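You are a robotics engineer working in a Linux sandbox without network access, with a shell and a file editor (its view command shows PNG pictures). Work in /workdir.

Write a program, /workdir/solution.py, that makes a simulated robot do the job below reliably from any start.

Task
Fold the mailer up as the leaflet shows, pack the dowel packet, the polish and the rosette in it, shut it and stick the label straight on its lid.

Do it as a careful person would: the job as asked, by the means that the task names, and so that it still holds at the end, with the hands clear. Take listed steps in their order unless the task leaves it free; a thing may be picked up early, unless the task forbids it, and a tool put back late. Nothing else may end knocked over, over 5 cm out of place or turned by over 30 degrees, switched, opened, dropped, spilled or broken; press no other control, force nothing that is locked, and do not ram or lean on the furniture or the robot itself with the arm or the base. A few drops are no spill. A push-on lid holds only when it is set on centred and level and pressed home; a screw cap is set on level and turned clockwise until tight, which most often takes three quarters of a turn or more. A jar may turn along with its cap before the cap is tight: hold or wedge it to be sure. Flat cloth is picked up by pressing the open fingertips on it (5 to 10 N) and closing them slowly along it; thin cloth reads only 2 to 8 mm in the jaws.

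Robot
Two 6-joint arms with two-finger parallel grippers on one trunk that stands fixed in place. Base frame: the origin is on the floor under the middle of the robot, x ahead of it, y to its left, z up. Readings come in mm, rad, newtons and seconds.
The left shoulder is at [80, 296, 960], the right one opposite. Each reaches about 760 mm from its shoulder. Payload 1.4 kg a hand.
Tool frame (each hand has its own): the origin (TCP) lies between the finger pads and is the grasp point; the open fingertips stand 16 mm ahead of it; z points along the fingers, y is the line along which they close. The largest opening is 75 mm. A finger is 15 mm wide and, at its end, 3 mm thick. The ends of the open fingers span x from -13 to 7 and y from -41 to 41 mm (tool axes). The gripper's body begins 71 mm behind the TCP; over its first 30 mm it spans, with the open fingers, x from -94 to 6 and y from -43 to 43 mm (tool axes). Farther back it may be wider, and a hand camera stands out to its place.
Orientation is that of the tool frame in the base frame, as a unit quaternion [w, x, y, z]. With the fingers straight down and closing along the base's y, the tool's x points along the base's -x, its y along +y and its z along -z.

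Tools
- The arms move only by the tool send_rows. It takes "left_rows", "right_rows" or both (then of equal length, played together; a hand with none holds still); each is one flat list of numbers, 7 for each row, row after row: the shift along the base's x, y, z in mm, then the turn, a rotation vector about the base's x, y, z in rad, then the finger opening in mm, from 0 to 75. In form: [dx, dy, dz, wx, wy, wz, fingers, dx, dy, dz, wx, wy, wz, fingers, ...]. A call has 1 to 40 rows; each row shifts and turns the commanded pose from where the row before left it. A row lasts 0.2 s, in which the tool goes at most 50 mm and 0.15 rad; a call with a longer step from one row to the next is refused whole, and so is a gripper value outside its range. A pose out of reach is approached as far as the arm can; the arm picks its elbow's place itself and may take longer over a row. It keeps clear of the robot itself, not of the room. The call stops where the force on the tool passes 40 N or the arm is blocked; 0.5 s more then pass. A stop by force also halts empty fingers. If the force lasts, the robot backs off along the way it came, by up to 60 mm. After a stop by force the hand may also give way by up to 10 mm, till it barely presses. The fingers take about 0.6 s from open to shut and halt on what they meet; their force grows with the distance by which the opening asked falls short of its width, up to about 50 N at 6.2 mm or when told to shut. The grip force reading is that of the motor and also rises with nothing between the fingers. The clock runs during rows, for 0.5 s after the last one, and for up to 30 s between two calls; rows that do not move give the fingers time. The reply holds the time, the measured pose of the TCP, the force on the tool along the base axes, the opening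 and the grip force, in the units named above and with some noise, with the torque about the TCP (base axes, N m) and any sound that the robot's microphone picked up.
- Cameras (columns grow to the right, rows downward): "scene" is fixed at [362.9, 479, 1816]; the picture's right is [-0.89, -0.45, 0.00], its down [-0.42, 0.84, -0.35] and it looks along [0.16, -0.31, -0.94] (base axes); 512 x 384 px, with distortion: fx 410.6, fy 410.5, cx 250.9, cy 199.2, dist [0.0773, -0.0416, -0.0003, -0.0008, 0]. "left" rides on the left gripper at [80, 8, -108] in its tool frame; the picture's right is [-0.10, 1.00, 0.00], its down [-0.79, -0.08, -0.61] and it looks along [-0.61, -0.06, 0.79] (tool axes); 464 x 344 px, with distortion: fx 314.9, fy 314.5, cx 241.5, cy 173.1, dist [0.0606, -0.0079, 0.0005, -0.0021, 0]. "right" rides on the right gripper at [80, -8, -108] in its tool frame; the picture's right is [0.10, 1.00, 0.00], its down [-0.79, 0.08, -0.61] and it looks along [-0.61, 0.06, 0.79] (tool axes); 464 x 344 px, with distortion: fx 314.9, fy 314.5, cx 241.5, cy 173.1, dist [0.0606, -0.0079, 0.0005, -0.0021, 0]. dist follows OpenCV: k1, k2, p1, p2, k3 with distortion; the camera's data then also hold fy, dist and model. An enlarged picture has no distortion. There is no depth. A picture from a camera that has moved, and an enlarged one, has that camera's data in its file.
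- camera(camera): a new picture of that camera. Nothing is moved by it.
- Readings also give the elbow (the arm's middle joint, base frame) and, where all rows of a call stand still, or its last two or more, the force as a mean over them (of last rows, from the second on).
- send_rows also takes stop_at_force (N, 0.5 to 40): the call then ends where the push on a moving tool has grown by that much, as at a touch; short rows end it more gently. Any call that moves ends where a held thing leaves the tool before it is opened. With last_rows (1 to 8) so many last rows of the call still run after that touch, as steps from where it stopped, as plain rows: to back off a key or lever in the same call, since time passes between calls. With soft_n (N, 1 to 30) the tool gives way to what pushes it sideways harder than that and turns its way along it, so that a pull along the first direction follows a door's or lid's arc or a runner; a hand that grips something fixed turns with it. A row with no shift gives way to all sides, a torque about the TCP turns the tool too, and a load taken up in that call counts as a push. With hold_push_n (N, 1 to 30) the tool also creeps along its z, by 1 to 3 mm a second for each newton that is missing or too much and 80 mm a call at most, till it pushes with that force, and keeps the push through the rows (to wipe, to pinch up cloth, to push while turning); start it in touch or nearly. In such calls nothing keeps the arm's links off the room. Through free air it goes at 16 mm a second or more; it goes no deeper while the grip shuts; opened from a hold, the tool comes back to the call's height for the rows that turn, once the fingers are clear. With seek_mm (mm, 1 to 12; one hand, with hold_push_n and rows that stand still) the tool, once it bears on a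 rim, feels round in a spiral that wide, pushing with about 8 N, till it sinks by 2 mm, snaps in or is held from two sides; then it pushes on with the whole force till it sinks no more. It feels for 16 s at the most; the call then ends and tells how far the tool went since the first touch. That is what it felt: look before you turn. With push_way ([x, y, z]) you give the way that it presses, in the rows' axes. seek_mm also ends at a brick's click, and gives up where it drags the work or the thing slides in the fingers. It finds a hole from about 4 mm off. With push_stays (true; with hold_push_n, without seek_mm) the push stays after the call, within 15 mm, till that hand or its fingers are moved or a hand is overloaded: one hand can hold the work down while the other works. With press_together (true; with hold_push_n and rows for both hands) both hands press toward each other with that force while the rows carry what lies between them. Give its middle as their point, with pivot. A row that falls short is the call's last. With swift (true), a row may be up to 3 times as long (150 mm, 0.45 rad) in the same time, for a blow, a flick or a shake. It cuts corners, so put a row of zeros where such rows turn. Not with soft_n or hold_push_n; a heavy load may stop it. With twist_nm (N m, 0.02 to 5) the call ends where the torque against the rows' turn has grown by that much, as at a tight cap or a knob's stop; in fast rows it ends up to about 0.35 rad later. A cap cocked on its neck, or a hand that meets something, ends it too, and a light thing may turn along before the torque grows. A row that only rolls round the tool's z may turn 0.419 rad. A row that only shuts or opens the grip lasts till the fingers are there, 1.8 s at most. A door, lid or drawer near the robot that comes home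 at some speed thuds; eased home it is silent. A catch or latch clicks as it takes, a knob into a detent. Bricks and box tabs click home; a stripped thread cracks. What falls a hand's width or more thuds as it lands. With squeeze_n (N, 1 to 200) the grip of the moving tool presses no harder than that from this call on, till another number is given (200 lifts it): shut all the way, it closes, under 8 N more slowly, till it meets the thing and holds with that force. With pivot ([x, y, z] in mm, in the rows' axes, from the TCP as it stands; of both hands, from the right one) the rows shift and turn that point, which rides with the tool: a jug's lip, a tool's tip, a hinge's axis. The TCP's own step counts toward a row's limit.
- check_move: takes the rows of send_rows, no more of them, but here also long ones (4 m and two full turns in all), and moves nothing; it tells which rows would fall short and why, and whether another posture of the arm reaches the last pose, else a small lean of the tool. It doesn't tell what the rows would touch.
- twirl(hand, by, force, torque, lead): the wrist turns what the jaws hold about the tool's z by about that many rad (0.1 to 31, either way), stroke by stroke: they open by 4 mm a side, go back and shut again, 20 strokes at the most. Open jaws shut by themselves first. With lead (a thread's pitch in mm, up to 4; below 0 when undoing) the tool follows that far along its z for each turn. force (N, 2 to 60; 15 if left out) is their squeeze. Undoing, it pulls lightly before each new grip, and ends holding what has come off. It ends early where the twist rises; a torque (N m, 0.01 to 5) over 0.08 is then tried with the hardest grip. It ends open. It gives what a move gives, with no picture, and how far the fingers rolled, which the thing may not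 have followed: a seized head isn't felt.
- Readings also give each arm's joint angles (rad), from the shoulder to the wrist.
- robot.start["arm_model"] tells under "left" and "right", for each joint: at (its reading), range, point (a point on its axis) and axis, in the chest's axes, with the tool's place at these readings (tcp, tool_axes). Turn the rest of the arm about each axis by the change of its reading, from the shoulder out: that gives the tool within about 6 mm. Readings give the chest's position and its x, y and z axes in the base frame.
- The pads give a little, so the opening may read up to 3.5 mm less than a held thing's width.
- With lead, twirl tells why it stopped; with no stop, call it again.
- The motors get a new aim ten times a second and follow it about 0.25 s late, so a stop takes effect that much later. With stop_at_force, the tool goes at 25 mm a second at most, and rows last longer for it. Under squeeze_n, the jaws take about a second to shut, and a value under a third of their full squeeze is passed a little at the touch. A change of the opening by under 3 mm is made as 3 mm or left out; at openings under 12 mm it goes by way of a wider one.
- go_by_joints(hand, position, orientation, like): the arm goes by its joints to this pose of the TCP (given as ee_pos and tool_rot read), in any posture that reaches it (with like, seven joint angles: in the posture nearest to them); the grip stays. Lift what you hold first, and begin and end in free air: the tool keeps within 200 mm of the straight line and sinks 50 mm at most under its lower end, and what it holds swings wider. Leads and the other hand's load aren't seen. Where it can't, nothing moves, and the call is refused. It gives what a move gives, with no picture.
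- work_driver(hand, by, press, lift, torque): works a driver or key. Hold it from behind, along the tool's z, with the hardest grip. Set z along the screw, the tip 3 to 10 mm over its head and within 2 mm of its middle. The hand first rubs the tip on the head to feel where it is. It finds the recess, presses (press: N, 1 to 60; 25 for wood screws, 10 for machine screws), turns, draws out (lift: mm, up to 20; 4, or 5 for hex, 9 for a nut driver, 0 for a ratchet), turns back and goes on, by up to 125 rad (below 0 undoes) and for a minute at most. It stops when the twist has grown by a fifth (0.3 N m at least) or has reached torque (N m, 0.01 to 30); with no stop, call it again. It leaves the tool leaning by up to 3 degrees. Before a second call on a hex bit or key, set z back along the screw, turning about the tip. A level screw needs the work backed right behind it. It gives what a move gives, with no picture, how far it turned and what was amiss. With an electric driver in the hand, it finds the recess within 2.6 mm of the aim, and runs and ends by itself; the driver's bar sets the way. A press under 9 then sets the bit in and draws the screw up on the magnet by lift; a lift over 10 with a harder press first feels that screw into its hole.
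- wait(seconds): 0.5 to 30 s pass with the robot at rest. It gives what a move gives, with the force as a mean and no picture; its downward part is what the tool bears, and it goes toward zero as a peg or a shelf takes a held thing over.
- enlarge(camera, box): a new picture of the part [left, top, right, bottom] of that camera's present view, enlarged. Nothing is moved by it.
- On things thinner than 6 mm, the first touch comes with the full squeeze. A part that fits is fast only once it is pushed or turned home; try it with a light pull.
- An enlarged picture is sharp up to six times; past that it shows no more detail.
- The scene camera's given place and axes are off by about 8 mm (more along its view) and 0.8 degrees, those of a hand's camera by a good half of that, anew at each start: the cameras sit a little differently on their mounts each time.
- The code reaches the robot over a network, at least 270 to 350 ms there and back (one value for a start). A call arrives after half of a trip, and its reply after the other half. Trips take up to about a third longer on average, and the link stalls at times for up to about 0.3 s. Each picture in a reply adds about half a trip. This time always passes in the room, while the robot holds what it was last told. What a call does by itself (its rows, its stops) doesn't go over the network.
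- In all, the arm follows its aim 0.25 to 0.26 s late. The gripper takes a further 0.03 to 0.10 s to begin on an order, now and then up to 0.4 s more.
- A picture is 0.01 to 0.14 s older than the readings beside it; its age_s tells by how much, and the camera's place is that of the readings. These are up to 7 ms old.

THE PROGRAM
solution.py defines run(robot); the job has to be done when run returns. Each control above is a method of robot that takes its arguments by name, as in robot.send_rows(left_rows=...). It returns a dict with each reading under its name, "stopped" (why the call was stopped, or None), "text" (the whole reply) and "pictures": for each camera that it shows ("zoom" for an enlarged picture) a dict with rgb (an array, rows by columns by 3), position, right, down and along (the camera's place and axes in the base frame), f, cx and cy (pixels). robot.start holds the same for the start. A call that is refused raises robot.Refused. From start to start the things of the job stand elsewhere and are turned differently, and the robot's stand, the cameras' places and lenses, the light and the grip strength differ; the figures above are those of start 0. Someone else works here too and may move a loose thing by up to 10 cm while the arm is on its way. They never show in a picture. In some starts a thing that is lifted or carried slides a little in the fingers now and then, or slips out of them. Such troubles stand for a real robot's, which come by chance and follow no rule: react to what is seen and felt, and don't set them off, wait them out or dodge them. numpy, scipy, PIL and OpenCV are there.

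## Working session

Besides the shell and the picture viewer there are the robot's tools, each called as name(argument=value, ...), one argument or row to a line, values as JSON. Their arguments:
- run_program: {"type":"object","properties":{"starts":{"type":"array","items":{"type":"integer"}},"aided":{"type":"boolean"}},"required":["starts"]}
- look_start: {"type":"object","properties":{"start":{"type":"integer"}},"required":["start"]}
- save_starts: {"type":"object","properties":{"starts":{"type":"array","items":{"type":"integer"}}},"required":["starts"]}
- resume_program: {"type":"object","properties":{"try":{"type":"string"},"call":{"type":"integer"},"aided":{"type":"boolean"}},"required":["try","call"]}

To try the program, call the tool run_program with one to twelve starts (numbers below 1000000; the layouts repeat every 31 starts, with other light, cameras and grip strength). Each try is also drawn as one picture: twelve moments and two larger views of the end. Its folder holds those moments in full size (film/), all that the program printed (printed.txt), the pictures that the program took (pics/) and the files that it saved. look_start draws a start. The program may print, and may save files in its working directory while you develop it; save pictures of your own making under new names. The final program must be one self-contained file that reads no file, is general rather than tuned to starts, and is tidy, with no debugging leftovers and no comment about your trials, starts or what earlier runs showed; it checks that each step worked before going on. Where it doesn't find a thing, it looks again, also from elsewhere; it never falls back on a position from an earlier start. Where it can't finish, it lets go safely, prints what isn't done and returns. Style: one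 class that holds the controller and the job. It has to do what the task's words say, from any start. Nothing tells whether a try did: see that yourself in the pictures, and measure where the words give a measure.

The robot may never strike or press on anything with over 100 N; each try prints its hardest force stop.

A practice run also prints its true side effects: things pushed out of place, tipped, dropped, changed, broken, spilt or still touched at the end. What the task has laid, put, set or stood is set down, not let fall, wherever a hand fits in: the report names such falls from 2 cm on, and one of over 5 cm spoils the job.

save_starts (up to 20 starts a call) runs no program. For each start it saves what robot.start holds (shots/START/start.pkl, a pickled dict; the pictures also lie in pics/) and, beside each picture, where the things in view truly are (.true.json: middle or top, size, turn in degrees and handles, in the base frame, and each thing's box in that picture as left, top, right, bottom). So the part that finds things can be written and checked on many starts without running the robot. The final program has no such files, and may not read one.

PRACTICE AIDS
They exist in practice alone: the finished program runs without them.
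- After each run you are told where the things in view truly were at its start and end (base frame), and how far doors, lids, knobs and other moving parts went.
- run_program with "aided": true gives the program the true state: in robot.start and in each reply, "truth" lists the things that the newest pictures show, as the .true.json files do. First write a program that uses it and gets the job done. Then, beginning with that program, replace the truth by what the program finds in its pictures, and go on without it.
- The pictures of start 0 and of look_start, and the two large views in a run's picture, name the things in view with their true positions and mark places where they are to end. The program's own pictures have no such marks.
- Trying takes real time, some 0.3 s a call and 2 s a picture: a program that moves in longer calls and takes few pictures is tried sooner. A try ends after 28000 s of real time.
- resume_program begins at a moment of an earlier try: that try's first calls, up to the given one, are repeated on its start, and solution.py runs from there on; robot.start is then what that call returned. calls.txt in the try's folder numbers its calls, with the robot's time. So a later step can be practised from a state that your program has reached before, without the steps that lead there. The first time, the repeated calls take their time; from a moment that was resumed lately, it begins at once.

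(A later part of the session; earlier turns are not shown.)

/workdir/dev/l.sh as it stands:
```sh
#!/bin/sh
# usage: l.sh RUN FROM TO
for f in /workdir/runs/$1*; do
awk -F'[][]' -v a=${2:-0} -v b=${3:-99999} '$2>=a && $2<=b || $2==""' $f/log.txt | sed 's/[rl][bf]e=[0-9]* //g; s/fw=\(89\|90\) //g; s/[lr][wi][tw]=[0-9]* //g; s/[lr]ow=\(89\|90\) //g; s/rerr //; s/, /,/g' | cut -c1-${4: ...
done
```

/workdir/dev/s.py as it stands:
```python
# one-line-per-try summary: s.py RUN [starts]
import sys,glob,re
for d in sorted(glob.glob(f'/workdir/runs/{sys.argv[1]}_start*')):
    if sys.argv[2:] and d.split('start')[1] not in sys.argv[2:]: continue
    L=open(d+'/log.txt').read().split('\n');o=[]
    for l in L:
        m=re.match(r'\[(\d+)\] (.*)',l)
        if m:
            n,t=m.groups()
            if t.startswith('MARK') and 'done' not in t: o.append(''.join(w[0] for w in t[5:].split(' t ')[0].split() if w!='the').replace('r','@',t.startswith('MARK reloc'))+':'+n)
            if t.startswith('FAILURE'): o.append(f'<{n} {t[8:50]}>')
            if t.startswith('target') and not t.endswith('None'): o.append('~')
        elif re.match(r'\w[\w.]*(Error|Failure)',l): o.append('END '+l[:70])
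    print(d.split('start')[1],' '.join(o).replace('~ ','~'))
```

```bash
cd /workdir/dev; cat src/80_job.py
```

```text
    # ---------------------------------------------------------------- the job

    def look_round(self):
        """Find the things that are still to be packed, and all else that is in the way."""
        self.park(*SIDES)
        pic = self.look()
        if self.label is None:
            self.note_label(self.find_label(pic))
        self.things.update({name: thing for name, thing in self.find_things(pic).items() if name not in self.packed})
        self.find_clutter(pic)

    def get_ready(self):
        """Find all things, and calibrate both arms and all cameras on the flat blank."""
        self.park(*SIDES)
        self.sightings, self.fix = [], {hand: ARM_USUAL.copy() for hand in SIDES}
        self.place = self.find_blank(self.look())
        if self.place is None:
            raise Failure("the blank cannot be found")
        M, origin = box_frame(self.place)
        pic = self.zoom(origin + M @ BALANCE, 640)
        self.place = self.fit_edges([pic], (20, 14, 9, 6, 3, 2), (15, 5))["place"]
        self.note("sight", self.sight(pic), self.place)
        self.find_table(self.look())
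        self.look_round()
        for hand in SIDES:
            self.survey(hand)
            self.park(hand)
            self.check_unmoved()
        self.label = None
        self.find_table(self.look())
        self.look_round()
        self.check()

    def next_folds(self, angles, best):
        """The folds that may come next: their names, their works, their actions, and what should or may come of them."""
        def end_height(name):
            face, reach, _ = ROWS[name]
            return placed(angles, face, (PANELS[name]["hinge"] + reach * PANELS[name]["out"]) * [1, 1, 0])[2]

        def swing(name, top):
            return fold(f"raise the {name}", partial(self.swing_work, angles, name, top), self.swing, {name: sprung(top)})

        def side_fold(side):
            outer, bend = f"{side} outer wall", bend_of(angles, side)
            if bend >= 55:
                return fold(f"roll the {outer}", partial(self.roll_work, angles, side), self.roll,
                            side_wall(side, 89, 179), side_wall(side, 48, 115))
            if end_height(outer) < 7 and angles[outer] < 45:
                return fold(f"lift the {outer}", partial(self.lift_work, angles, outer), self.scoop, {outer: 12})
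            return fold(f"crease the {outer}", partial(self.crease_work, angles, side), self.crease,
                        side_wall(side, 18, 73), side_wall(side, 48, 20))

        if end_height("back wall") < 12:
            return [fold("lift the lid", partial(self.lift_work, angles, "back wall"), self.scoop, {"back wall": 0, "lid": 7})]
        if best["front wall"] < 7 and angles["back wall"] < 30:
            return [fold("tip up the blank", partial(self.tip_work, angles), self.swing, {"front wall": 30}, {"back wall": 20})]
        if best["back wall"] < 82:
            return [swing("back wall", 158)]
        if best["front wall"] < 81:
            return [swing("front wall", 166)]
        sides = [side for side in SIDES if not locked(angles, side)]
        ears = [fold(f"turn in the {ear}", partial(self.ear_work, angles, ear), self.swing, {ear: 92, PANELS[ear]["parent"]: 68})
                for ear in (f"{side} {end} ear" for side in sides for end in ("back", "front")) if angles[ear] < 72]
        walls = [fold(name, partial(self.upright_work, angles, wall), self.swing, {wall: 82})
                 for wall, least in (("back wall", 73), ("front wall", 76)) for name in [f"set the {wall} upright"]
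                 if angles[wall] < least - 2 * self.tries[name] and len(sides) == 2]
        straight = [side for side in sides if bend_of(angles, side) < 55]
        failed = sum(self.tries[f"crease the {side} outer wall"] for side in straight)
        if straight and angles["back wall"] > self.upright(angles) + max(2.5 - 3 * failed, 0) + 2 * self.tries["lean the lid back"]:
            walls.append(fold("lean the lid back", partial(self.lean_work, angles), self.swing,
                              {"back wall": self.upright(angles) - 2}))
        return ears or walls or [side_fold(side) for side in straight or sides]

    def next_flaps(self, angles, best):
        """The folds that may come next on the lid. Only the spring of its tuck holds it shut, so that is bent sparingly."""
        lowered, home = angles["lid"] + angles["back wall"] - 90, {"lid": 90, "tuck": 90, "back wall": 90}
        if lowered > 86 - self.tries["press the lid home"]:
            return []
        if lowered > 60:
            return [fold("press the lid home", partial(self.home_work, angles), self.swing, home)]
        if angles["tuck"] < 56 - 2 * self.tries["fold the tuck"] and min(angles[wing] for wing in LID_FLAPS[1:]) < 30:
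            top = 122 + 4 * self.tries["fold the tuck"]
            return [fold("fold the tuck", partial(self.tuck_work, angles, top), self.sweep, {"tuck": 64})]
        wings = [fold(f"fold the {wing}", partial(self.wing_work, angles, wing), self.sweep, {wing: 92})
                 for wing in LID_FLAPS[1:] if angles[wing] < 84 - 2 * self.tries[f"fold the {wing}"]]
        return wings or [fold("put the tuck in", partial(self.enter_work, angles), self.enter, home, {"lid": 33, "tuck": 62})]

    def relocate(self, works):
        """Slide the mailer to where the first of these pieces of work can be done, and as many more as can be."""
        self.tries["slide"] += 1
        self.look_round()
        places, costs, first_leg = self.routes()
        target = self.best_place(works, places, costs)
        if target is None:
            raise Failure("there is no place at which the hands reach the mailer")
        merit = self.merit(works, target, -np.inf)
        for legs in range(1, 7):
            leg = first_leg(distance(places, target).argmin())
            self.note("target", target, merit, leg and (leg[0], len(leg[2]), leg[2][-1].round().tolist(), leg[1]["tip"].round().tolist()))
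            if leg is None:
                return
            self.slide(*leg)
            self.check()
            if distance(self.place, target) < 30 or self.merit(works, self.place, merit - 7 * legs) > merit - 7 * legs:
                return
            places, costs, first_leg = self.routes()

    def outlook(self, next_folds, count=6):
        """The works of the folds ahead, if each comes out as it should."""
        angles, best, works = self.angles, self.best, []
        while len(works) < count and (folds := next_folds(angles, best)):
            works.append(folds[0][1]())
            angles = {**angles, **folds[0][3][0]}
            best = {name: max(best[name], angle) for name, angle in angles.items()}
        return works

    def fold_once(self, next_folds):
        """Make one of the next folds, or slide the mailer to where that can be done; tells whether any was left."""
        self.best = {name: max(self.best[name], angle) for name, angle in self.angles.items()}
        folds = next_folds(self.angles, self.best)
        for name, lay_out, action, outcomes in folds:
            work = lay_out()
            work["cost"] += min(self.tries[name], 2) * self.rng.uniform(-2, 2, len(work["cost"]))
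            plan = self.choose(work, self.place)
            self.note("fold", name, plan and plan["score"])
            if plan and plan["score"] > -6 - 8 * self.tries["slide"]:
                self.begin(name)
                self.carry_out(plan, action)
                self.mark("done")
                self.check(*outcomes)
                self.mark(name)
                return True
        if folds:
            self.relocate(self.outlook(next_folds))
            self.mark("relocated")
        return bool(folds)

    def shut_once(self):
        """With its tuck folded the mailer is hard to slide, so it first goes to where the whole lid can be worked on."""
        if not self.tries["fold the tuck"] and not self.tries["slide"]:
            works = self.outlook(self.next_flaps)
            if grips := self.label and self.label_grips():
                shut = {**self.angles, **dict.fromkeys(("back wall", "lid", *LID_FLAPS), 90)}
                works.append(dict(self.label_work(shut, grips), weight=0.12))
            if not all((plan := self.choose(work, self.place)) and plan["score"] > 4 for work in works):
                self.relocate(works)
                self.mark("relocated")
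        return self.fold_once(self.next_flaps)

    def begin(self, name):
        """Count a try at something, and give up what never comes out right."""
        self.tries[name] += 1
        self.tries["slide"] = 0
        if self.tries[name] > 9:
            raise Failure(f"it does not work to {name}")

    def search(self, hand, find, near):
        """What a function finds in a hand's pictures: first where it is thought to be, then all over the table."""
        spots = [vec(self.edge + x, y, TABLE) for x, y in ((120, -330), (320, -330), (320, -110), (120, -110), (220, 110))]
        for spot in spots if near is None else [near, near, *spots]:
            q, _, Rs = self.views(hand, spot, 15, (220, 320))
            if len(q):
                self.travel(hand, q[np.argmin(4 * Rs[:, 2, 2] + np.abs(q - self.aim[hand]).max(1))], 75)
                if found := find(self.look(hand)):
                    return found
        return None

    def locate(self, name):
        """Find a thing on the table from above, and then more exactly with the right hand's camera; tells whether it is there."""
        self.look_round()
        self.note("from above", name, name in self.things and (self.things[name]["middle"].round(1), self.things[name]["yaw"], self.things[name]["match"]))
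        found = self.search("right", lambda pic: self.find_things(pic).get(name), self.things.get(name, {}).get("middle"))
        self.note("from near", name, found and (found["middle"].round(1), found["yaw"], found["match"]), self.truth.get(name))
        if found:
            self.things[name] = found
            self.map_room()
        return bool(found)

    def pack(self, name):
        """One try at packing a thing; tells whether it is still to be packed."""
        if name in self.packed:
            return False
        if not self.locate(name):
            raise Failure(f"the {name} cannot be found")
        work = self.pack_work(self.angles, name)
        plan = self.choose(work, self.place)
        self.note("pack", name, plan and (plan["score"], plan["settings"]))
        if plan is None:
            self.relocate([work] + [self.pack_work(self.angles, other) for other in self.things if other != name])
            self.mark("relocated")
            return True
        self.begin(f"pack the {name}")
        grip = plan["settings"][5]
        if self.fetch(name, grip):
            thing = self.things.pop(name)
            self.map_room()
            try:
                self.set_down(name, plan)
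            finally:
                if name not in self.packed and self.holding(name):
                    self.put_back(thing, grip)
            self.check()
            self.mark("packed")
        return name not in self.packed

    def take_label(self):
        """One try at taking the label off its feeder, once the lid is within reach; tells whether it is still there."""
        self.look_round()
        if self.label:
            self.note_label(self.find_label(self.zoom(self.label[0], 330)))
        else:
            self.note_label(self.search("right", self.find_label, None))
        if not self.label:
            raise Failure("the label cannot be found")
        work = self.label_work(self.angles, self.label_grips())
        plan = self.choose(work, self.place)
        if plan is None:
            self.relocate([work, self.dab_work(self.angles, LABEL_SPOT)])
            return True
        hand, grip = plan["hand"], plan["settings"][2]
        self.note("label", hand, plan["settings"], plan["score"], self.label, self.truth.get("label"))
        self.begin("take the label")
        self.note_label(self.search(hand, self.find_label, self.label[0]))
        self.note("near", self.label)
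        if self.peel(hand, grip):
            self.carried = {hand: grip}
        return not self.carried

    def lay_label(self):
        """One try at laying the label on the lid; tells whether it is still held."""
        if not self.carried:
            return False
        (hand, grip), = self.carried.items()
        work = self.label_work(self.angles, [(0, hand, grip)])
        plan = self.choose(work, self.place)
        if plan is None:
            self.relocate([work])
        else:
            self.lay(plan)
        return bool(self.carried)

    def label_on_lid(self):
        """The label's middle in the box's frame, and how far it is from straight."""
        self.check()
        M, origin = box_frame(self.place)
        found = self.find_label(self.zoom(origin + M @ LABEL_SPOT, 330), LABEL_SPOT[2])
        found = found or self.search("right", partial(self.find_label, height=LABEL_SPOT[2]), origin + M @ LABEL_SPOT)
        self.note("on lid", found and ((found[0] - origin) @ M, wrap(found[1] - self.place[2], 90)), self.truth.get("label"))
        if not found or (np.abs((found[0] - origin) @ M)[:2] > (70, 25)).any():
            raise Failure("the label is not on the lid")
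        return (found[0] - origin) @ M, wrap(found[1] - self.place[2], 90)

    def press_label(self):
        """One try at pressing the label on; tells whether that is still to be done."""
        work = self.dab_work(self.angles, self.label_on_lid()[0])
        plan = self.choose(work, self.place)
        if plan is None:
            self.relocate([work])
            return True
        self.carry_out(plan, self.dab)
        if abs(skew := self.label_on_lid()[1]) > 5:
            print(f"Not done: the label sits {abs(skew):.0f} degrees askew.")
        return False

    def persist(self, step):
        """Repeat a step while something is left of it; after a failure, take stock and try again."""
        failure, failures = None, 0
        while failures < 6:
            try:
                if failure and step != self.get_ready:
                    self.check()
                if self.tries["slide"] > 6:
                    raise Failure("the mailer cannot be slid to where the hands reach it")
                if not step():
                    return
                failure = None
            except Failure as error:
                failure, failures = error, failures + 1
                self.note("FAILURE", error, self.where(error))
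        raise failure

    def steps(self):
        return {"find the blank": self.get_ready, "fold up the tray": partial(self.fold_once, self.next_folds),
                **{f"pack the {name}": partial(self.pack, name) for name in THINGS},
                "shut the mailer": self.shut_once, "take the label": self.take_label,
                "lay it on the lid": self.lay_label, "press it on": self.press_label}

    def run(self):
        steps = self.steps()
        try:
            for name in list(steps):
                self.persist(steps[name])
                del steps[name]
                self.mark("STEP " + name)
        except Failure as failure:
            print(f"Not done: {', '.join(steps)}, because {failure}.")
        for hand in self.away[::-1]:
            try:
                self.park(hand)
            except Failure as failure:
                print(f"Not done: clear the {hand} hand away, because {failure}.")


def run(robot):
    MailerJob(robot).run()
```

```bash
cd /workdir/dev; python3 s.py 099; cat k.sh; cat wrap.py
```

```text
36 Sfb:57 ll:90 ~@:114 tub:138 rbw:169 rfw:205 tilfe:235 ~@:255 tilbe:283 tirbe:311 tirfe:336 sbwu:356 sfwu:376 llow:396 ~~@:427 clow:465 lrow:488 crow:526 rlow:578 rrow:615 rlow:642 ~@:657 ~@:672 ~@:687 ~@:702 ~@:714 ~@:729 rlow:769 <780 the right hand missed its hold ['fold_once> END TimeoutError: quorum END TimeoutError: quorum
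37 Sfb:55 ~~@:96 ll:125 tub:149 rbw:188 rbw:231 rbw:267 rbw:303 rbw:339 END TimeoutError: tries raise the back wall
41 Sfb:57 ll:94 tub:122 ~~~~@:235 ~@:258 ~@:280 rbw:317 ~@:335 rbw:371 rbw:396 rbw:426 rbw:457 END TimeoutError: tries raise the back wall
51 Sfb:55 ~~@:106 ll:144 tub:170 rbw:199 rfw:231 rfw:256 ~@:272 tilfe:296 tilfe:319 tirbe:342 tirfe:367 ~~@:399 tilbe:426 sbwu:446 llow:467 llow:492 clow:530 lrow:554 lrow:576 crow:613 rlow:662 rrow:711 ~@:727 ~@:741 ~@:755 END IndexError: index 0 is out of bounds for axis 0 with size 0
53 Sfb:55 ll:88 tub:115 rbw:147 ~~@:174 rfw:206 tilbe:229 tilfe:255 tirfe:283 ~@:296 tirbe:322 sbwu:342 llb:363 sbwu:384 llow:421 clow:455 clow:494 lrow:529 crow:566 rlow:600 ~@:613 ~@:625 ~@:638 ~@:654 rrow:673 ~@:684 @:685 ~@:696 @:697 ~@:710 rrow:740 crow:760 crow:780 crow:801 crow:819 END TimeoutError: tries crease the right outer wall
54 Sfb:53 ~@:78 ll:115 tub:142 rbw:176 rfw:205 ~@:222 tilbe:246 tilfe:271 tirbe:299 tirfe:326 sbwu:345 sfwu:362 llb:384 sbwu:404 llow:434 clow:470 lrow:505 ~@:525 crow:560 rlow:597 rrow:652 <654 the mailer offers no hold by which to slid> <656 the mailer offers no hold by which to slid> <658 the mailer offers no hold by which to slid> <660 the mailer offers no hold by which to slid> <662 the mailer offers no hold by which to slid> <664 the mailer offers no hold by which to slid> END job.Failure: the mailer offers no hold by which to slide it
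57 Sfb:56 ~@:85 ll:119 tub:142 ~~~@:204 ~@:230 rbw:266 rbw:302 rbw:334 rbw:370 rbw:406 END TimeoutError: tries raise the back wall
59 Sfb:54 ~@:77 ll:111 tub:134 ~@:159 rbw:196 rbw:229 ~@:239 rfw:272 rfw:302 tilfe:330 ~@:347 tilbe:369 ~@:382 tirbe:406 tirfe:435 sbwu:455 sfwu:472 llow:514 tilbe:538 sbwu:561 clow:598 lrow:623 ~@:644 crow:667 ~@:681 llb:708 sbwu:731 crow:769 rlow:807 ~@:822 ~END TimeoutError: quorum
60 Sfb:56 ~~@:104 ll:135 tub:167 rbw:204 rbw:239 rbw:271 rbw:307 rbw:345 END TimeoutError: tries raise the back wall
62 Sfb:56 ~~@:100 ll:130 tub:156 rbw:190 rbw:223 rbw:255 rbw:286 rbw:318 END TimeoutError: tries raise the back wall
63 Sfb:55 ~~@:101 ll:133 tub:158 rbw:190 rbw:222 rbw:255 rbw:290 rbw:326 END TimeoutError: tries raise the back wall
64 Sfb:56 ll:86 tub:110 rbw:142 rbw:169 ~@:183 rfw:220 <229 the mailer has been moved ['fold_once', 'c> rfw:261 tilfe:292 END IndexError: index 0 is out of bounds for axis 0 with size 0
#!/bin/sh
# short log: k.sh RUN FROM TO [width]
./l.sh $1 ${2:-0} ${3:-99999} ${4:-150} | grep -v "unmoved\|MARK done\|extra \[\| spy \| refine \| match \|^ \| touch \| loaded \| hold [lr] \| slid \| rubbed \| best \|Traceback\|^$\| plan \| dab "
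import pickle,json,sys,os,time,traceback,glob,subprocess
from job import *
del run
def fmt(x):
    if isinstance(x,(np.ndarray,float,np.floating)): return np.round(x,1).tolist()
    return x
LOC={'mailer':(0,0),'mailer back wall':(0,78.2),'mailer front wall':(0,-77.8),'mailer lid':(0,154.4)}
for s_,n_ in((1,'right'),(-1,'left')):
    for k_,v_ in{'back ear':(112,76.7),'front ear':(112.2,-76.6),'inner wall':(178.8,0),'outer wall':(120,0),'wall top':(149.8,0),'lid wing':(101,155.4)}.items():LOC[f'mailer {n_} {k_}']=(s_*v_[0],v_[1])
def truepose(T):
    T=[t for t in T if t['name'] in LOC and t['centre'][2]<743]
    a=np.array([complex(*LOC[t['name']]) for t in T]);b=np.array([complex(*t['centre'][:2]) for t in T])
    z=((b-b.mean())*np.conj(a-a.mean())).sum();z/=abs(z);o=b.mean()-z*a.mean();return vec(o.real,o.imag,np.degrees(np.angle(z)))
STD={'time','chest position','chest axes'}|{h+'_'+k for h in SIDES for k in('ee_pos','tool_rot','wrist_force','moment','gripper_width','grip_force','joint angles','elbow')}
def short(n): return ''.join(w[0] for w in n.split())
def pname(t): return t['name'][7:].replace('lid wing','wing').replace('lid tuck','tuck').replace('tuck flap','tuck')
def upgrade(s):
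    for k,v in dict(away=['right','left'],corrected={h:0*Z for h in SIDES},best=dict(s.angles),tries=Counter(),clicks=0,packed={},carried={}).items(): s.__dict__.setdefault(k,v)
class Dev(MailerJob):
    def __init__(s,robot,resume=None):
        f=open('log.txt','w')
        if resume:
            s.__dict__.update(pickle.load(open(glob.glob(f'/workdir/runs/{resume[0]}*/st_{resume[1]}.pkl')[0],'rb')));s.robot=robot
            if s.feeder is None: s.feeder=np.zeros((0,3))
            s.map_room();upgrade(s)
            if 'friction' not in s.__dict__: s.friction={h:FRICTION.copy() for h in SIDES};s.doubt={h:np.diag(DOUBT**2) for h in SIDES}
        else:
            s.n=0;s.truth={};s.fresh=[];super().__init__(robot);s.upd(robot.start)
        s.f=f;s.keep=True
    def upd(s,r):
        if r.get('truth'): s.fresh=[t['name'] for t in r['truth']]
        for t in r.get('truth') or []: s.truth[t['name']]=t
    def say(s,*a): print(f'[{s.n}]',*map(fmt,a),file=s.f,flush=True)
    note=say
    def mark(s,name=''):
        pickle.dump({k:v for k,v in s.__dict__.items() if k not in('robot','f','room','quorum')},open(f'st_{s.n}.pkl','wb'));s.say('MARK',name,'t',s.now['time'])
    def call(s,name,**k):
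        if s.now['time']>getattr(s,'cap',1e9): raise TimeoutError('cap')
        if s.n%10==0 and len(glob.glob('/workdir/dev/dead/*'))>=getattr(s,'quorum',lambda t:99)(s.now['time']): raise TimeoutError('quorum')
        before={h:s.joints(h) for h in SIDES};r=super().call(name,**k);s.n+=1;s.upd(r)
        if name=='send_rows' and getattr(s,'verbose',0):
            for h in SIDES:
                if h+'_rows' in k:
                    D=lambda a:' '.join(f'{v:5.2f}' for v in np.degrees(a));q=s.joints(h);M,o=box_frame(s.place)
                    s.say(h[0],len(k[h+'_rows'])//7,'dq',D(q-before[h]),'| lag',D(s.command[h]-q),'| e',D(s.aim[h]-s.links(h)),'| w',D(s.friction[h]),(s.pose(h)[0]-s.goal(h)[0])@M)
        if r.get('stopped'): s.say('STOPPED',r['stopped'])
        for l in r['text'].split('\n'):
            if name=='send_rows' and l.split(':')[0] not in STD and 'joints allow' not in l and 'mean force' not in l and 'stops so far' not in l and 'stopped in' not in l: s.say('TEXT',l[:300])
        return r
    def force(s,h): return np.array(s.now[h+"_wrist_force"],float)
    def look(s,hand=None,box=None):
        pic=super().look(hand,box)
        if s.keep:
            name=f"p{s.n:04d}{(hand or 's')[0]}"
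            cv2.imwrite(name+'.png',pic['rgb'][:,:,::-1])
            d={k:v for k,v in pic.items() if k not in('rgb','warmth','light','hidden')}
            d.update(hidden=cv2.imencode('.png',pic['hidden'])[1],truth={n:s.truth[n] for n in s.fresh},place=s.place,angles=dict(s.angles),poses={h:(*s.pose(h),s.width(h),s.links(h)) for h in SIDES})
            pickle.dump(d,open(name+'.pic','wb'))
        return pic
    def tang(s):
        return ' '.join(short(pname(t))+'='+str(int(t['now'])) for t in s.truth.values() if t.get('now') and t['name'] in s.fresh)
    def take_truth(s):
        for t in s.truth.values():
            if 'now' in t and pname(t) in s.angles and t['name'] in s.fresh: s.angles[pname(t)]=float(t['now'])
    def st(s,h,tag=''):
        p,R=s.pose(h);g,G=s.goal(h);M,o=box_frame(s.place)
        s.say(tag,h[0],'tipM',(p-o)@M,'err',(p-g)@M,'rerr',np.degrees(np.linalg.norm(log(R@G.T))),'F',s.force(h)@M,'g',s.width(h))
    def tq(s,h,tag=''):
        q=s.joints(h);p,R,pts,ax=s.forward(h,q);J=np.vstack([cross(ax,p-pts).T/1000,ax.T]);t=-J.T@np.r_[s.force(h),s.now[h+'_moment']];lag=s.command[h]-q
        s.say(tag,h[0],'lag',np.degrees(lag),'tq',np.round(t,2).tolist(),'K',(t/lag).round().tolist(),'F',s.force(h))
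    def W(s,p,R=None,g=None,F=None):
        M,o=box_frame(s.place)
        return (None if p is None else o+M@vec(*p),None if R is None else M@R,g,None if F is None else M@vec(*F))
    def snap(s,name='',p=(0,0,20),w=420):
        pic=s.zoom(s.W(p)[0],w);t=s.truth.get('mailer inside');s.say(name,s.tang(),'| in',t and (t.get('top'),t['yaw']));return pic
    def spy(s,h):
        pic=s.look(h);tip=s.pose(h)[0];M=box_frame(s.place)[0]
        fit=max((s.fit_edges([pic],(16,10,6,3,2),(6,4),start=dict(place=s.place+M@vec(d,0,0),angles=s.angles)) for d in(-16,0,16)),key=lambda f:f['hit'].sum())
        eye,R=fit['cameras'][0];A=R@pic['R'].T@s.pose(h)[1];c=eye+R@((tip-pic['at'])@pic['R']);low=-np.sign(A[2,1])*(s.width(h)/2+1.5)*A[:,1]
        s.say('spy',c+low,'yaw',wrap(heading(A[:,1]),180),fit['hit'].sum(),len(fit['hit']))
    def closeup(s,h):
        if getattr(s,'peeking',1): s.look(h,(170,110,310,215))
    def where(s,e): return [f.name for f in traceback.extract_tb(e.__traceback__)][1:]
    def go_on(s,first,last=99,cap=1e9,most=9):
        s.cap=s.now['time']+cap;s.most=most
        try:
            for name,step in list(s.steps().items())[first:last]:
                s.persist(step);s.mark('STEP '+name)
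            s.park(*SIDES)
        except Exception:
            s.say(traceback.format_exc());open(f'/workdir/dev/dead/{os.getpid()}_{time.time()}','w')
            try: s.cap=1e9;s.quorum=lambda t:99;s.look()
            except Exception: pass
    def begin(s,name):
        super().begin(name)
        if name in getattr(s,'stop_before',()): raise TimeoutError('stop before '+name)
        if s.tries[name]>getattr(s,'most',9): raise TimeoutError('tries '+name)
        s.watching=name in getattr(s,'watched',())
    def watch(s):
        if getattr(s,'watching',0): s.peek('')
    def peek(s,tag='peek'):
        if getattr(s,'peeking',1): s.snap(tag,w=520,p=(0,30,30))
    def check(s,*outcomes):
        t=time.process_time();s.inspect(*outcomes);s.say('seen',s.place,' '.join(f'{short(n)}={a:.0f}' for n,a in s.angles.items() if abs(a)>.5),'| true',s.tang(),s.tplace(),round(time.process_time()-t,1))
    def tplace(s):
        t=s.truth.get('mailer inside');m=s.truth.get('mailer');return t and (t.get('top') or t.get('centre'),t['yaw']),m and (m['centre'],m['yaw'])
def loadpic(f):
    d=pickle.load(open(f[:-4]+'.pic','rb'));d['rgb']=cv2.imread(f[:-4]+'.png')[:,:,::-1].copy();d['hidden']=cv2.imdecode(d['hidden'],0)
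    rgb=cv2.GaussianBlur(d['rgb'].astype(np.float32),(0,0),.7);d['warmth']=1.25*rgb[...,0]-rgb[...,2];d['light']=100*np.log(rgb.mean(2)+20)
    return d
def loadstate(run,n):
    s=Dev.__new__(Dev);s.__dict__.update(pickle.load(open(glob.glob(f'/workdir/runs/{run}*/st_{n}.pkl')[0],'rb')));s.f=sys.stdout;upgrade(s);s.map_room();return s
```

```bash
cd /workdir/dev; cat src/45_inspect.py
```

```text
    # ---------------------------------------------------------------- inspecting the folds

    def likeness(self, pics, fit):
        """How well a fit explains the pictures' edges and their card-coloured parts."""
        total, frames = (fit["hit"] - 0.5).sum(), panel_frames(fit["angles"])
        for pic, (eye, R) in zip(pics, fit["cameras"]):
            if "card" not in pic:
                uv = np.argwhere(pic["hidden"][::7, ::7] == 0)[:, ::-1] * 7.0
                _, red, yellow = self.tints(pic)
                card = np.clip(np.minimum(red / 0.08, yellow / 0.12), 0, 1)
                pic["card"] = rays(uv, pic) @ pic["R"], sample(card, uv) - 0.5
            total += 0.6 * pic["card"][1][cast(eye, pic["card"][0] @ R.T, frames)[0] >= 0].sum()
        return total

    def match(self, pics, starts, names):
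        """The fit that explains the pictures best; where a panel fits badly, its crease is tried at other angles."""
        def attempt(start, reaches, shift):
            angles, caught = dict(start["angles"]), []
            for side in SIDES:
                angles.update(side_wall(side, angles[f"{side} outer wall"], bend_of(angles, side)))
                if locked(angles, side):
                    angles.update(side_wall(side, 89, 178), **dict.fromkeys(row_and_ears(side), 89))
                    caught += [*row_and_ears(side), f"{side} inner wall"]
            if len(caught) == 8:
                angles.update({"front wall": 89.5, "back wall": 89.5})
                caught += ["front wall", "back wall"]
                if angles["lid"] > 30 and min(self.best[wing] for wing in LID_FLAPS[1:]) > 78:
                    angles.update(dict.fromkeys(LID_FLAPS[1:], 89))
                    caught += LID_FLAPS[1:]
                if angles["lid"] > 70:
                    angles.update(lid=min(angles["lid"], 91), tuck=180 - min(angles["lid"], 91))
                    caught.append("tuck")
            hinges = {name: 5 if name in names else 2.5 for name in creases if name not in caught and (
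                name in names or max(abs(angles[n]) for n in (name, name.replace("inner wall", "wall top"))) > 3)}
            fit = self.fit_edges(pics, reaches, shift, hinges, {**start, "angles": angles})
            return {**fit, "score": self.likeness(pics, fit)}

        creases = [name for name in NAMES[1:] if not name.endswith("top")]
        best = max((attempt(start, (16, 10, 6, 3, 2), (6, 2)) for start in starts), key=lambda fit: fit["score"])
        for name in creases * 2:
            own, carried = best["hit"][best["panel"] == NAMES.index(name)], best["hit"][RIDES[name][best["panel"]]]
            if all(hits.sum() >= 0.6 * len(hits) - 1 for hits in (own, carried)) and (len(own) > 5 or name not in names):
                continue
            lever = ((RIM[RIDES[name][OWNER]] - PANELS[name]["hinge"]) @ PANELS[name]["out"]).max()
            angles = np.arange(-12 * name.endswith("ear"), 116, np.clip(1100 / lever, 7, 16))
            if name.endswith("inner wall"):
                angles = np.arange(0, 181, 15) - best["angles"][name.replace("inner wall", "wall top")]
            fits = [attempt({**best, "angles": {**best["angles"], name: a}}, (9, 3), (1, 0.3)) for a in angles]
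            fit = attempt(max(fits, key=lambda fit: fit["score"]), (9, 5, 3, 2), (3, 1))
            # From some sides a flat flap looks just like one that is slightly raised.
            untouched = name not in names and RIDES[name].sum() == 1 and 5 < fit["angles"][name] < 35
            if fit["score"] > best["score"] + 3 and not untouched:
                best = fit
        return attempt(best, (3, 2), (3, 1))

    def viewpoints(self, names):
        """Hands and postures from which these flaps show their angles well, the best first."""
        M, origin = box_frame(self.place)
        frames, groups = panel_frames(self.angles), {True: [], False: []}
        for name, (R, t) in frames.items():
            rim = PANELS[name]["rim"][::3] @ R.T + t
            groups[bool(set(PANELS[name]["chain"]) & set(names))].append(np.c_[rim, np.tile(R[:, 2], (len(rim), 1))])
        anchor = np.concatenate(groups[False])
        flaps, found = np.concatenate(groups[True] or [anchor]), []
        liking = (0, 1, 1, 0.3) if names else (0, 0.5, 0.9, 1)
        for hand in sorted(SIDES.keys() - self.carried):
            q, eyes, Rs = self.views(hand, origin + M @ flaps[:, :3].mean(0), 40, (250, 430), 2000)
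            eyes, Rs = (eyes - origin) @ M, M.T @ Rs
            sights = flaps[:, :3] - eyes[:, None]
            facing = np.abs(dot(unit(sights), flaps[:, 3:]))
            worth = self.in_view(hand, flaps[:, :3], eyes, Rs) * np.interp(facing, (0.2, 0.4, 0.75, 1), liking)
            worth *= np.interp(np.linalg.norm(sights, axis=-1), (250, 500), (1, 0.4))
            worth *= (0.3 + np.minimum(self.in_view(hand, anchor[:, :3], eyes, Rs).mean(1), 0.7))[:, None]
            for i in np.argsort(-worth.mean(1))[:25]:
                clear = cast(eyes[i], sights[i], frames)[1] > 0.96
                found.append(((worth[i] * clear).mean() - 0.03 * np.abs(q[i] - self.aim[hand]).max(), hand, q[i]))
        return [view[1:] for view in sorted(found, key=lambda view: -view[0])]

    def inspect(self, *outcomes):
        """Find the mailer's place and folds, from above and if need be with a hand's camera; outcomes are guesses."""
        names, tried = list({name for outcome in outcomes for name in outcome if not name.endswith("top")}), []
        starts = [dict(place=self.place, angles={**self.angles, **outcome}) for outcome in (*outcomes, {})]
        self.park(*SIDES)
        pics = [self.zoom(box_frame(self.place)[1] + 30 * Z, 560)]
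        fit = max((self.fit_edges(pics, (16, 10, 6, 3, 2), (8, 3), start=start) for start in starts),
                  key=lambda fit: fit["hit"].sum())
        if fit["hit"].mean() < 0.4:
            found = self.find_blank(self.zoom(box_frame(self.place)[1], 900), np.arange(-48, 49, 4) + self.place[2])
            if found is not None:
                starts += [{**start, "place": found} for start in starts]
                pics = [self.zoom(box_frame(found)[1] + 30 * Z, 560)]
        while True:
            fit = self.match(pics, starts, names)
            doubtful = [name for name in names if fit["spread"].get(name, 0) > 2 + 3 * ("inner" in name)
                        or (fit["angles"][name] < 25 and "inner" not in name or name in LID_FLAPS) and not tried
                        or fit["hit"][RIDES[name][fit["panel"]]].sum() < 0.5 * RIDES[name][fit["panel"]].sum()]
            doubtful += [name for name, angle in starts[-1]["angles"].items()
                         if not tried and name not in names and "top" not in name and abs(fit["angles"][name] - angle) > 20]
            self.note("match", len(pics), fit["hit"].mean() * 100, fit["score"], doubtful)
            if fit["hit"].mean() > 0.5:
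                self.place, self.angles = fit["place"], above_table(fit["angles"])
                if not doubtful or len(tried) == 2:
                    return
            if len(tried) == 4 or not self.look_over(doubtful, tried):
                if fit["hit"].mean() > 0.5:
                    return
                raise Failure("the mailer cannot be made out")
            pics.append(self.look(tried[-1][0]))
            starts = [fit] + [{**start, "place": self.place} for start in starts[:len(outcomes) + 1]]

    def look_over(self, names, tried):
        """Take a hand's camera to a view of these flaps that is not among those tried."""
        for hand, q in self.viewpoints(names):
            if not any(hand == other and np.abs(q - done).max() < 0.4 for other, done in tried):
                try:
                    self.park(OTHER[hand])
                    self.travel(hand, q, 75)
                except Failure:
                    continue
                tried.append((hand, q))
                return True
        return False

    def check_unmoved(self):
        """Fail if the scene camera shows the mailer elsewhere than it is thought to be."""
        fit = self.fit_edges([self.zoom(box_frame(self.place)[1] + 30 * Z, 560)], (9, 6, 3, 2), (4, 1.5))
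        self.note("unmoved?", fit["hit"].sum(), len(fit["hit"]), fit["place"] - self.place)
        if len(fit["hit"]) > 30 and (fit["hit"].mean() < 0.35 or np.linalg.norm((fit["place"] - self.place) * [1, 1, 2]) > 8):
            raise Failure("the mailer has been moved")

    def refine(self, hand):
        """Till a hand is parked, correct its calibration by how its own camera sees the mailer."""
        pic = self.look(hand)
        fit = self.fit_edges([pic], (14, 9, 6, 4, 3, 2))
        (eye, R), (M, origin), tip = fit["cameras"][0], box_frame(self.place), self.pose(hand)[0]
        error = origin + M @ (eye + R @ ((tip - pic["at"]) @ pic["R"])) - tip
        self.note("refine", hand, error @ M, fit["hit"].sum(), len(fit["hit"]))
        if fit["hit"].sum() < max(20, 0.4 * len(fit["hit"])) or np.linalg.norm(error) > 9:
            return self.check_unmoved()
        self.fix[hand][6:9] += error
        self.corrected[hand] += error

    def wedged(self, hand, shift, folds):
        """How far the mailer has yielded, and the tuck's angle, as the hand that straddles lid and tuck sees them."""
        pic, tip, M = self.look(hand), self.pose(hand)[0], box_frame(self.place)[0]
        starts = [dict(place=self.place + M @ shift * [1, 1, 0], angles={**self.angles, "lid": folds["lid"] + lid, "tuck": tuck})
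                  for lid, tuck in [*product((-12, -6, 0, 6), (80, 92, 102, 112)), *product((-24, -12, 0), (64,))]]
        fit = max((self.fit_edges([pic], (16, 10, 6, 3, 2), (4, 1), {"lid": 6, "tuck": 8}, start) for start in starts),
                  key=lambda fit: (fit["hit"] - 0.5).sum())
        eye, R = fit["cameras"][0]
        seen = self.tip(hand) - eye - R @ ((tip - pic["at"]) @ pic["R"])
        self.note("wedged", seen, fit["angles"]["lid"], fit["angles"]["tuck"], fit["hit"].sum(), len(fit["hit"]), "prop", self.tip(OTHER[hand]))
        if fit["hit"].mean() < 0.5:
            return shift, folds["tuck"]
        return shift + limited(seen - shift, 8), fit["angles"]["tuck"]
```

```bash
cd /workdir/dev; ./l.sh 099_start36 526 660 190 | grep -v "unmoved\|MARK done\| spy \| match \|^ \| touch \| loaded \|Traceback\|^$" | cut -c1-200 | head -90
```

```text
[526] seen [428.1,114.7,263.2] fw=81 bw=78 l=19 low=20 row=32 | true  (([442.0,112.0,743.0],-97.0),([438.0,113.0,741.0],-97.0)) 0.4
[526] MARK crease the right outer wall t 1778.9
[526] fold roll the left outer wall 5.9
[526] plan left (4.5,-24,0,25,-1) 5.9 [28.8,-10.5,6.4] [-0.2,0.5,-0.9] [-1.0,0.1,0.3] 0.0 15.0
[529] refine right [-0.1,-0.9,-1.8] 107.8 191
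[531] hold r tipM [34.9,-16.8,-0.6] err [6.1,-6.3,-6.9] 1.8 F [-0.8,0.0,19.2] g 0.0
[533] refine left [1.0,0.5,-1.1] 130.0 213
[538] [17] plan [-0.  -0.  -0.1] extra [0. 0. 0.] l tipM [-107.0,-26.6,28.2] err [0.5,-2.6,-3.1] 0.7 F [0.1,1.9,-1.0] g 74.1
[539] [35] plan [0.2 0.  0.4] extra [-0.2  0.   0.7] l tipM [-102.0,-23.6,46.3] err [-0.1,0.4,-1.1] 0.4 F [-1.6,1.1,-1.2] g 74.1
[540] [53] plan [0.8 0.  0.6] extra [-0.4 -0.2  1. ] l tipM [-93.7,-23.7,57.1] err [-0.3,0.3,-1.9] 0.4 F [-1.0,0.8,-1.3] g 74.1
[541] [71] plan [1.4 0.  0.5] extra [-0.6 -0.5  1.6] l tipM [-85.9,-24.1,64.4] err [-1.1,-0.1,-1.7] 0.8 F [-1.4,2.3,-0.7] g 74.1
[542] [89] plan [2. 0. 0.] extra [-0.5 -0.5  1.9] l tipM [-70.0,-24.5,69.2] err [-2.0,-0.5,-0.6] 0.3 F [-3.1,0.8,-1.3] g 74.4
[543] [89,73,7] plan [2. 0. 0.] extra [0. 0. 0.] l tipM [-69.4,-23.5,56.3] err [1.3,0.5,-0.1] 0.7 F [-2.7,1.1,-0.5] g 50.8
[544] [89,74,19] plan [ 2.   0.  -0.4] extra [-0.3 -0.2  0.3] l tipM [-68.1,-23.6,51.6] err [1.1,0.4,0.1] 0.6 F [-1.2,0.6,-0.3] g 50.8
[545] [89,76,32] plan [ 1.8  0.  -0.8] extra [-0.5 -0.3  0.4] l tipM [-68.9,-23.4,46.5] err [0.1,0.6,1.7] 0.4 F [-2.0,-2.6,2.6] g 48.0
[546] [89,77,45] plan [ 1.3  0.  -1.1] extra [-0.4 -0.1 -0.2] l tipM [-69.2,-22.8,37.3] err [0.9,1.2,2.8] 0.4 F [-1.3,-0.9,3.5] g 48.0
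[547] STOPPED stopped in row 5 (left hand): the held thing left the tool; the commanded pose is now the measured one
[548] [89,79,57] plan [ 0.8  0.  -1.2] extra [-0.4  0.2 -1.2] l tipM [-72.9,-21.1,28.7] err [-0.1,0.2,0.1] 0.0 F [-0.8,-0.4,0.3] g 41.2
[549] [89,79,57] plan [ 0.8  0.  -1.2] extra [-0.2  0.4 -2.3] l tipM [-73.4,-23.2,24.2] err [-0.7,0.8,-1.0] 0.5 F [-2.0,0.2,2.9] g 41.2
[550] [89,80,70] plan [ 0.1  0.  -1.1] extra [-0.2  0.1 -1.7] l tipM [-78.4,-24.9,15.0] err [-1.9,-0.9,-2.5] 0.4 F [-0.1,-0.0,3.5] g 31.9
[551] [89,80,70] plan [ 0.1  0.  -1.1] extra [-0.1 -0.2 -0.8] l tipM [-79.9,-26.0,13.1] err [-3.3,-2.0,-4.4] 0.7 F [0.5,1.4,2.1] g 31.9
[552] STOPPED stopped in row 13 (left hand): the held thing left the tool; the commanded pose is now the measured one
[553] STOPPED stopped in row 4 (left hand): the held thing left the tool; the commanded pose is now the measured one
[554] pinched l tipM [-88.9,-30.2,20.9] err [-0.2,0.1,0.1] 0.1 F [-0.2,0.2,0.3] g 8.7
[555] peek bw=80 row=35 fw=80 | in ([440.0,114.0,743.0],-96.0)
[557] eased l tipM [-87.5,-29.5,21.4] err [2.3,1.6,1.6] 0.8 F [0.4,1.8,-1.0] g 14.9
[558] peek bw=81 row=35 fw=81 | in ([440.0,114.0,743.0],-96.0)
[560] pinched l tipM [-90.2,-31.0,24.1] err [-2.8,-1.5,-2.3] 0.9 F [-0.1,0.1,0.6] g 8.7
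[561] peek bw=81 row=35 fw=81 | in ([440.0,114.0,744.0],-96.0)
[563] eased l tipM [-89.8,-33.4,22.4] err [0.3,-0.3,-0.4] 0.2 F [0.2,0.9,-1.3] g 15.2
[564] peek bw=81 row=35 fw=81 | in ([438.0,113.0,743.0],-96.0)
[566] pinched l tipM [-89.9,-34.5,25.3] err [-0.1,-1.1,-2.1] 0.5 F [0.4,-0.3,-0.5] g 8.7
[567] peek bw=81 row=35 fw=81 | in ([438.0,114.0,743.0],-96.0)
[569] eased l tipM [-89.1,-37.8,23.1] err [-0.6,-1.9,-1.5] 0.3 F [-0.6,0.8,-1.0] g 15.8
[570] peek bw=81 row=35 fw=81 | in ([437.0,114.0,743.0],-96.0)
[578] seen [423.3,115.1,263.5] fw=82 bw=82 l=19 row=35 | true  (([437.0,114.0,743.0],-96.0),([433.0,114.0,741.0],-96.0)) 1.7
[578] MARK roll the left outer wall t 1916.6
[578] fold roll the right outer wall 5.9
[578] plan right (4.5,-12,0,-35,1) 5.9 [-89.7,-30.0,42.0] [0.0,0.4,-0.9] [-1.0,0.0,0.0] 26.0 0.0
[580] refine left [1.8,-0.8,-0.5] 92.2 191
[583] hold l tipM [-89.9,-30.9,42.3] err [-0.2,-0.9,0.3] 0.1 F [-0.1,-1.9,-0.2] g 8.4
[585] refine right [1.1,-0.8,-0.6] 91.9 185
[587] [32] plan [ 0.  -0.  -0.1] extra [0. 0. 0.] r tipM [105.5,-12.9,43.0] err [2.2,-0.9,-1.6] 0.1 F [1.2,-1.6,1.0] g 73.8
[588] [46] plan [-0.2  0.   0.2] extra [-0.6  0.3 -0.3] r tipM [96.7,-11.3,53.4] err [0.2,0.7,-2.4] 0.1 F [0.9,0.1,-1.6] g 73.8
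[589] [60] plan [-0.6  0.   0.4] extra [ 0.3 -0.4  0.7] r tipM [93.0,-12.0,62.0] err [1.5,0.0,-1.0] 0.3 F [-0.3,1.5,-1.0] g 74.1
[590] [75] plan [-1.1  0.   0.3] extra [-0.1 -0.2  0.5] r tipM [85.7,-12.1,68.3] err [0.3,-0.1,-0.2] 0.4 F [1.5,1.2,1.3] g 74.1
[591] [89] plan [-1.6  0.   0. ] extra [-0.2 -0.2  0.4] r tipM [72.5,-10.8,70.3] err [1.4,1.2,-1.1] 0.4 F [3.0,-0.4,-0.1] g 74.1
[592] [89,66,3] plan [-2.  0. -0.] extra [0. 0. 0.] r tipM [69.5,-10.0,61.9] err [-2.3,2.0,0.7] 0.9 F [1.7,0.4,-0.9] g 51.1
[593] [89,69,16] plan [-2.   0.  -0.4] extra [ 1.  -0.7  0.8] r tipM [65.8,-10.5,58.7] err [-3.4,1.5,3.0] 1.1 F [2.5,-0.8,0.8] g 51.1
[594] [89,72,30] plan [-1.8  0.  -0.9] extra [ 1.3 -0.9  0.8] r tipM [63.5,-10.8,52.4] err [-4.6,1.2,2.7] 0.9 F [1.6,-0.2,1.8] g 51.1
[595] [89,74,43] plan [-1.4  0.  -1.2] extra [ 1.7 -1.   0.8] r tipM [66.7,-11.3,42.3] err [-2.1,0.7,4.1] 0.7 F [1.0,-0.2,2.8] g 48.4
[596] [89,77,57] plan [-0.8  0.  -1.3] extra [ 1.5 -0.7 -0. ] r tipM [69.8,-11.3,29.1] err [-1.6,0.7,2.2] 0.4 F [-0.9,-0.2,3.5] g 42.5
[597] [89,80,70] plan [-0.1  0.  -1.1] extra [ 1.5 -0.6 -0.4] r tipM [78.2,-14.1,16.1] err [2.5,-2.2,-1.6] 0.3 F [-1.4,0.3,3.0] g 33.5
[598] [89,80,70] plan [-0.1  0.  -1.1] extra [ 1.3 -0.3 -0.5] r tipM [79.6,-14.7,14.0] err [3.8,-2.7,-3.6] 0.6 F [-0.2,-0.1,2.0] g 33.5
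[599] STOPPED stopped in row 16 (right hand): the held thing left the tool; the commanded pose is now the measured one
[600] pinched r tipM [92.9,-15.3,21.3] err [0.1,-0.0,-0.2] 0.0 F [-1.3,-0.3,0.0] g 9.0
[601] peek | in ([438.0,110.0,746.0],-97.0)
[603] TEXT heard: click
[603] eased r tipM [91.8,-16.6,15.3] err [-0.7,1.4,-0.2] 0.3 F [0.2,1.0,0.7] g 15.2
[604] peek | in ([438.0,112.0,744.0],-97.0)
[615] seen [428.9,110.5,263.8] bw=89 l=18 low=52 | true l=18 t=0 lw=0 bw=87 low=52 fw=88 (([443.0,107.0,743.0],-96.0),([439.0,108.0,741.0],-96.0)) 3.2
[615] MARK roll the right outer wall t 2029.2
[615] fold roll the left outer wall -4.3
[615] plan left (4.5,-12,0,35,-1) -4.3 [89.7,-24.0,42.0] [0.0,0.6,-0.8] [-1.0,0.0,0.0] 26.0 0.0
[619] refine right [-2.3,-2.2,-1.8] 100.6 161
[622] hold r tipM [90.0,-24.0,42.2] err [0.3,0.0,0.2] 0.3 F [1.4,-1.7,0.8] g 8.7
[624] refine left [0.6,1.3,-1.2] 107.4 173
[628] [49] plan [-0.1 -0.  -0.1] extra [0. 0. 0.] l tipM [-95.6,-13.4,55.8] err [-0.7,-1.4,-1.4] 0.7 F [0.0,3.2,-1.2] g 75.0
[629] [59] plan [0.2 0.  0.1] extra [0.2 0.3 0. ] l tipM [-92.0,-12.5,60.0] err [-1.3,-0.5,-1.6] 0.4 F [-1.6,1.4,-0.9] g 75.0
[630] [69] plan [0.4 0.  0.2] extra [0.4 0.3 0.2] l tipM [-87.0,-12.2,63.5] err [-1.0,-0.2,-1.8] 0.3 F [-1.0,0.4,-1.4] g 75.0
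[631] [79] plan [0.7 0.  0.1] extra [0.5 0.2 0.6] l tipM [-82.0,-11.9,67.3] err [-1.1,0.1,-0.9] 0.2 F [-1.4,0.9,-1.4] g 75.0
[632] [89] plan [1. 0. 0.] extra [0.7 0.2 0.7] l tipM [-69.6,-12.3,69.6] err [-1.0,-0.3,-0.0] 0.1 F [-2.8,0.6,-0.7] g 75.0
[633] [89,78,41] plan [2. 0. 0.] extra [0. 0. 0.] l tipM [-77.8,3.8,51.8] err [-8.0,15.7,12.9] 5.1 F [-6.0,-2.3,4.6] g 44.6
[634] [89,78,41] plan [2. 0. 0.] extra [ 1.5  0.2 -2.6] l tipM [-78.0,3.6,51.5] err [-8.2,15.5,12.6] 5.2 F [-7.4,0.9,3.8] g 44.3
[642] seen [439.1,99.8,260.4] bw=90 l=18 low=52 | true  (([453.0,97.0,743.0],-100.0),([449.0,97.0,741.0],-100.0)) 1.5
[642] MARK roll the left outer wall t 2118.8
[642] fold roll the left outer wall -29.5
[643] best -98.3 1 120
[643] target [454.1,114.8,260.4] -96.4 ('right',2,[454.0,115.0,260.0],[27.0,-53.0,38.0])
[646] refine right [0.8,0.7,-0.7] 113.0 167
[652] slid r tipM [28.2,-53.2,37.6] err [1.6,-0.6,-0.0] 0.5 F [2.5,-1.7,-0.5] g 2.5
[657] seen [452.4,113.1,260.2] bw=90 l=18 low=52 | true  (([466.0,110.0,743.0],-100.0),([463.0,110.0,741.0],-100.0)) 1.9
[657] MARK relocated t 2176.0
[657] fold roll the left outer wall -29.7
[658] best -110.7 1 120
[658] target [452.4,113.1,612.7] -108.8 ('left',2,[452.0,113.0,253.0],[27.0,-52.0,38.0])
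TimeoutError: quorum
During handling of the above exception,another exception occurred:
TimeoutError: quorum
```

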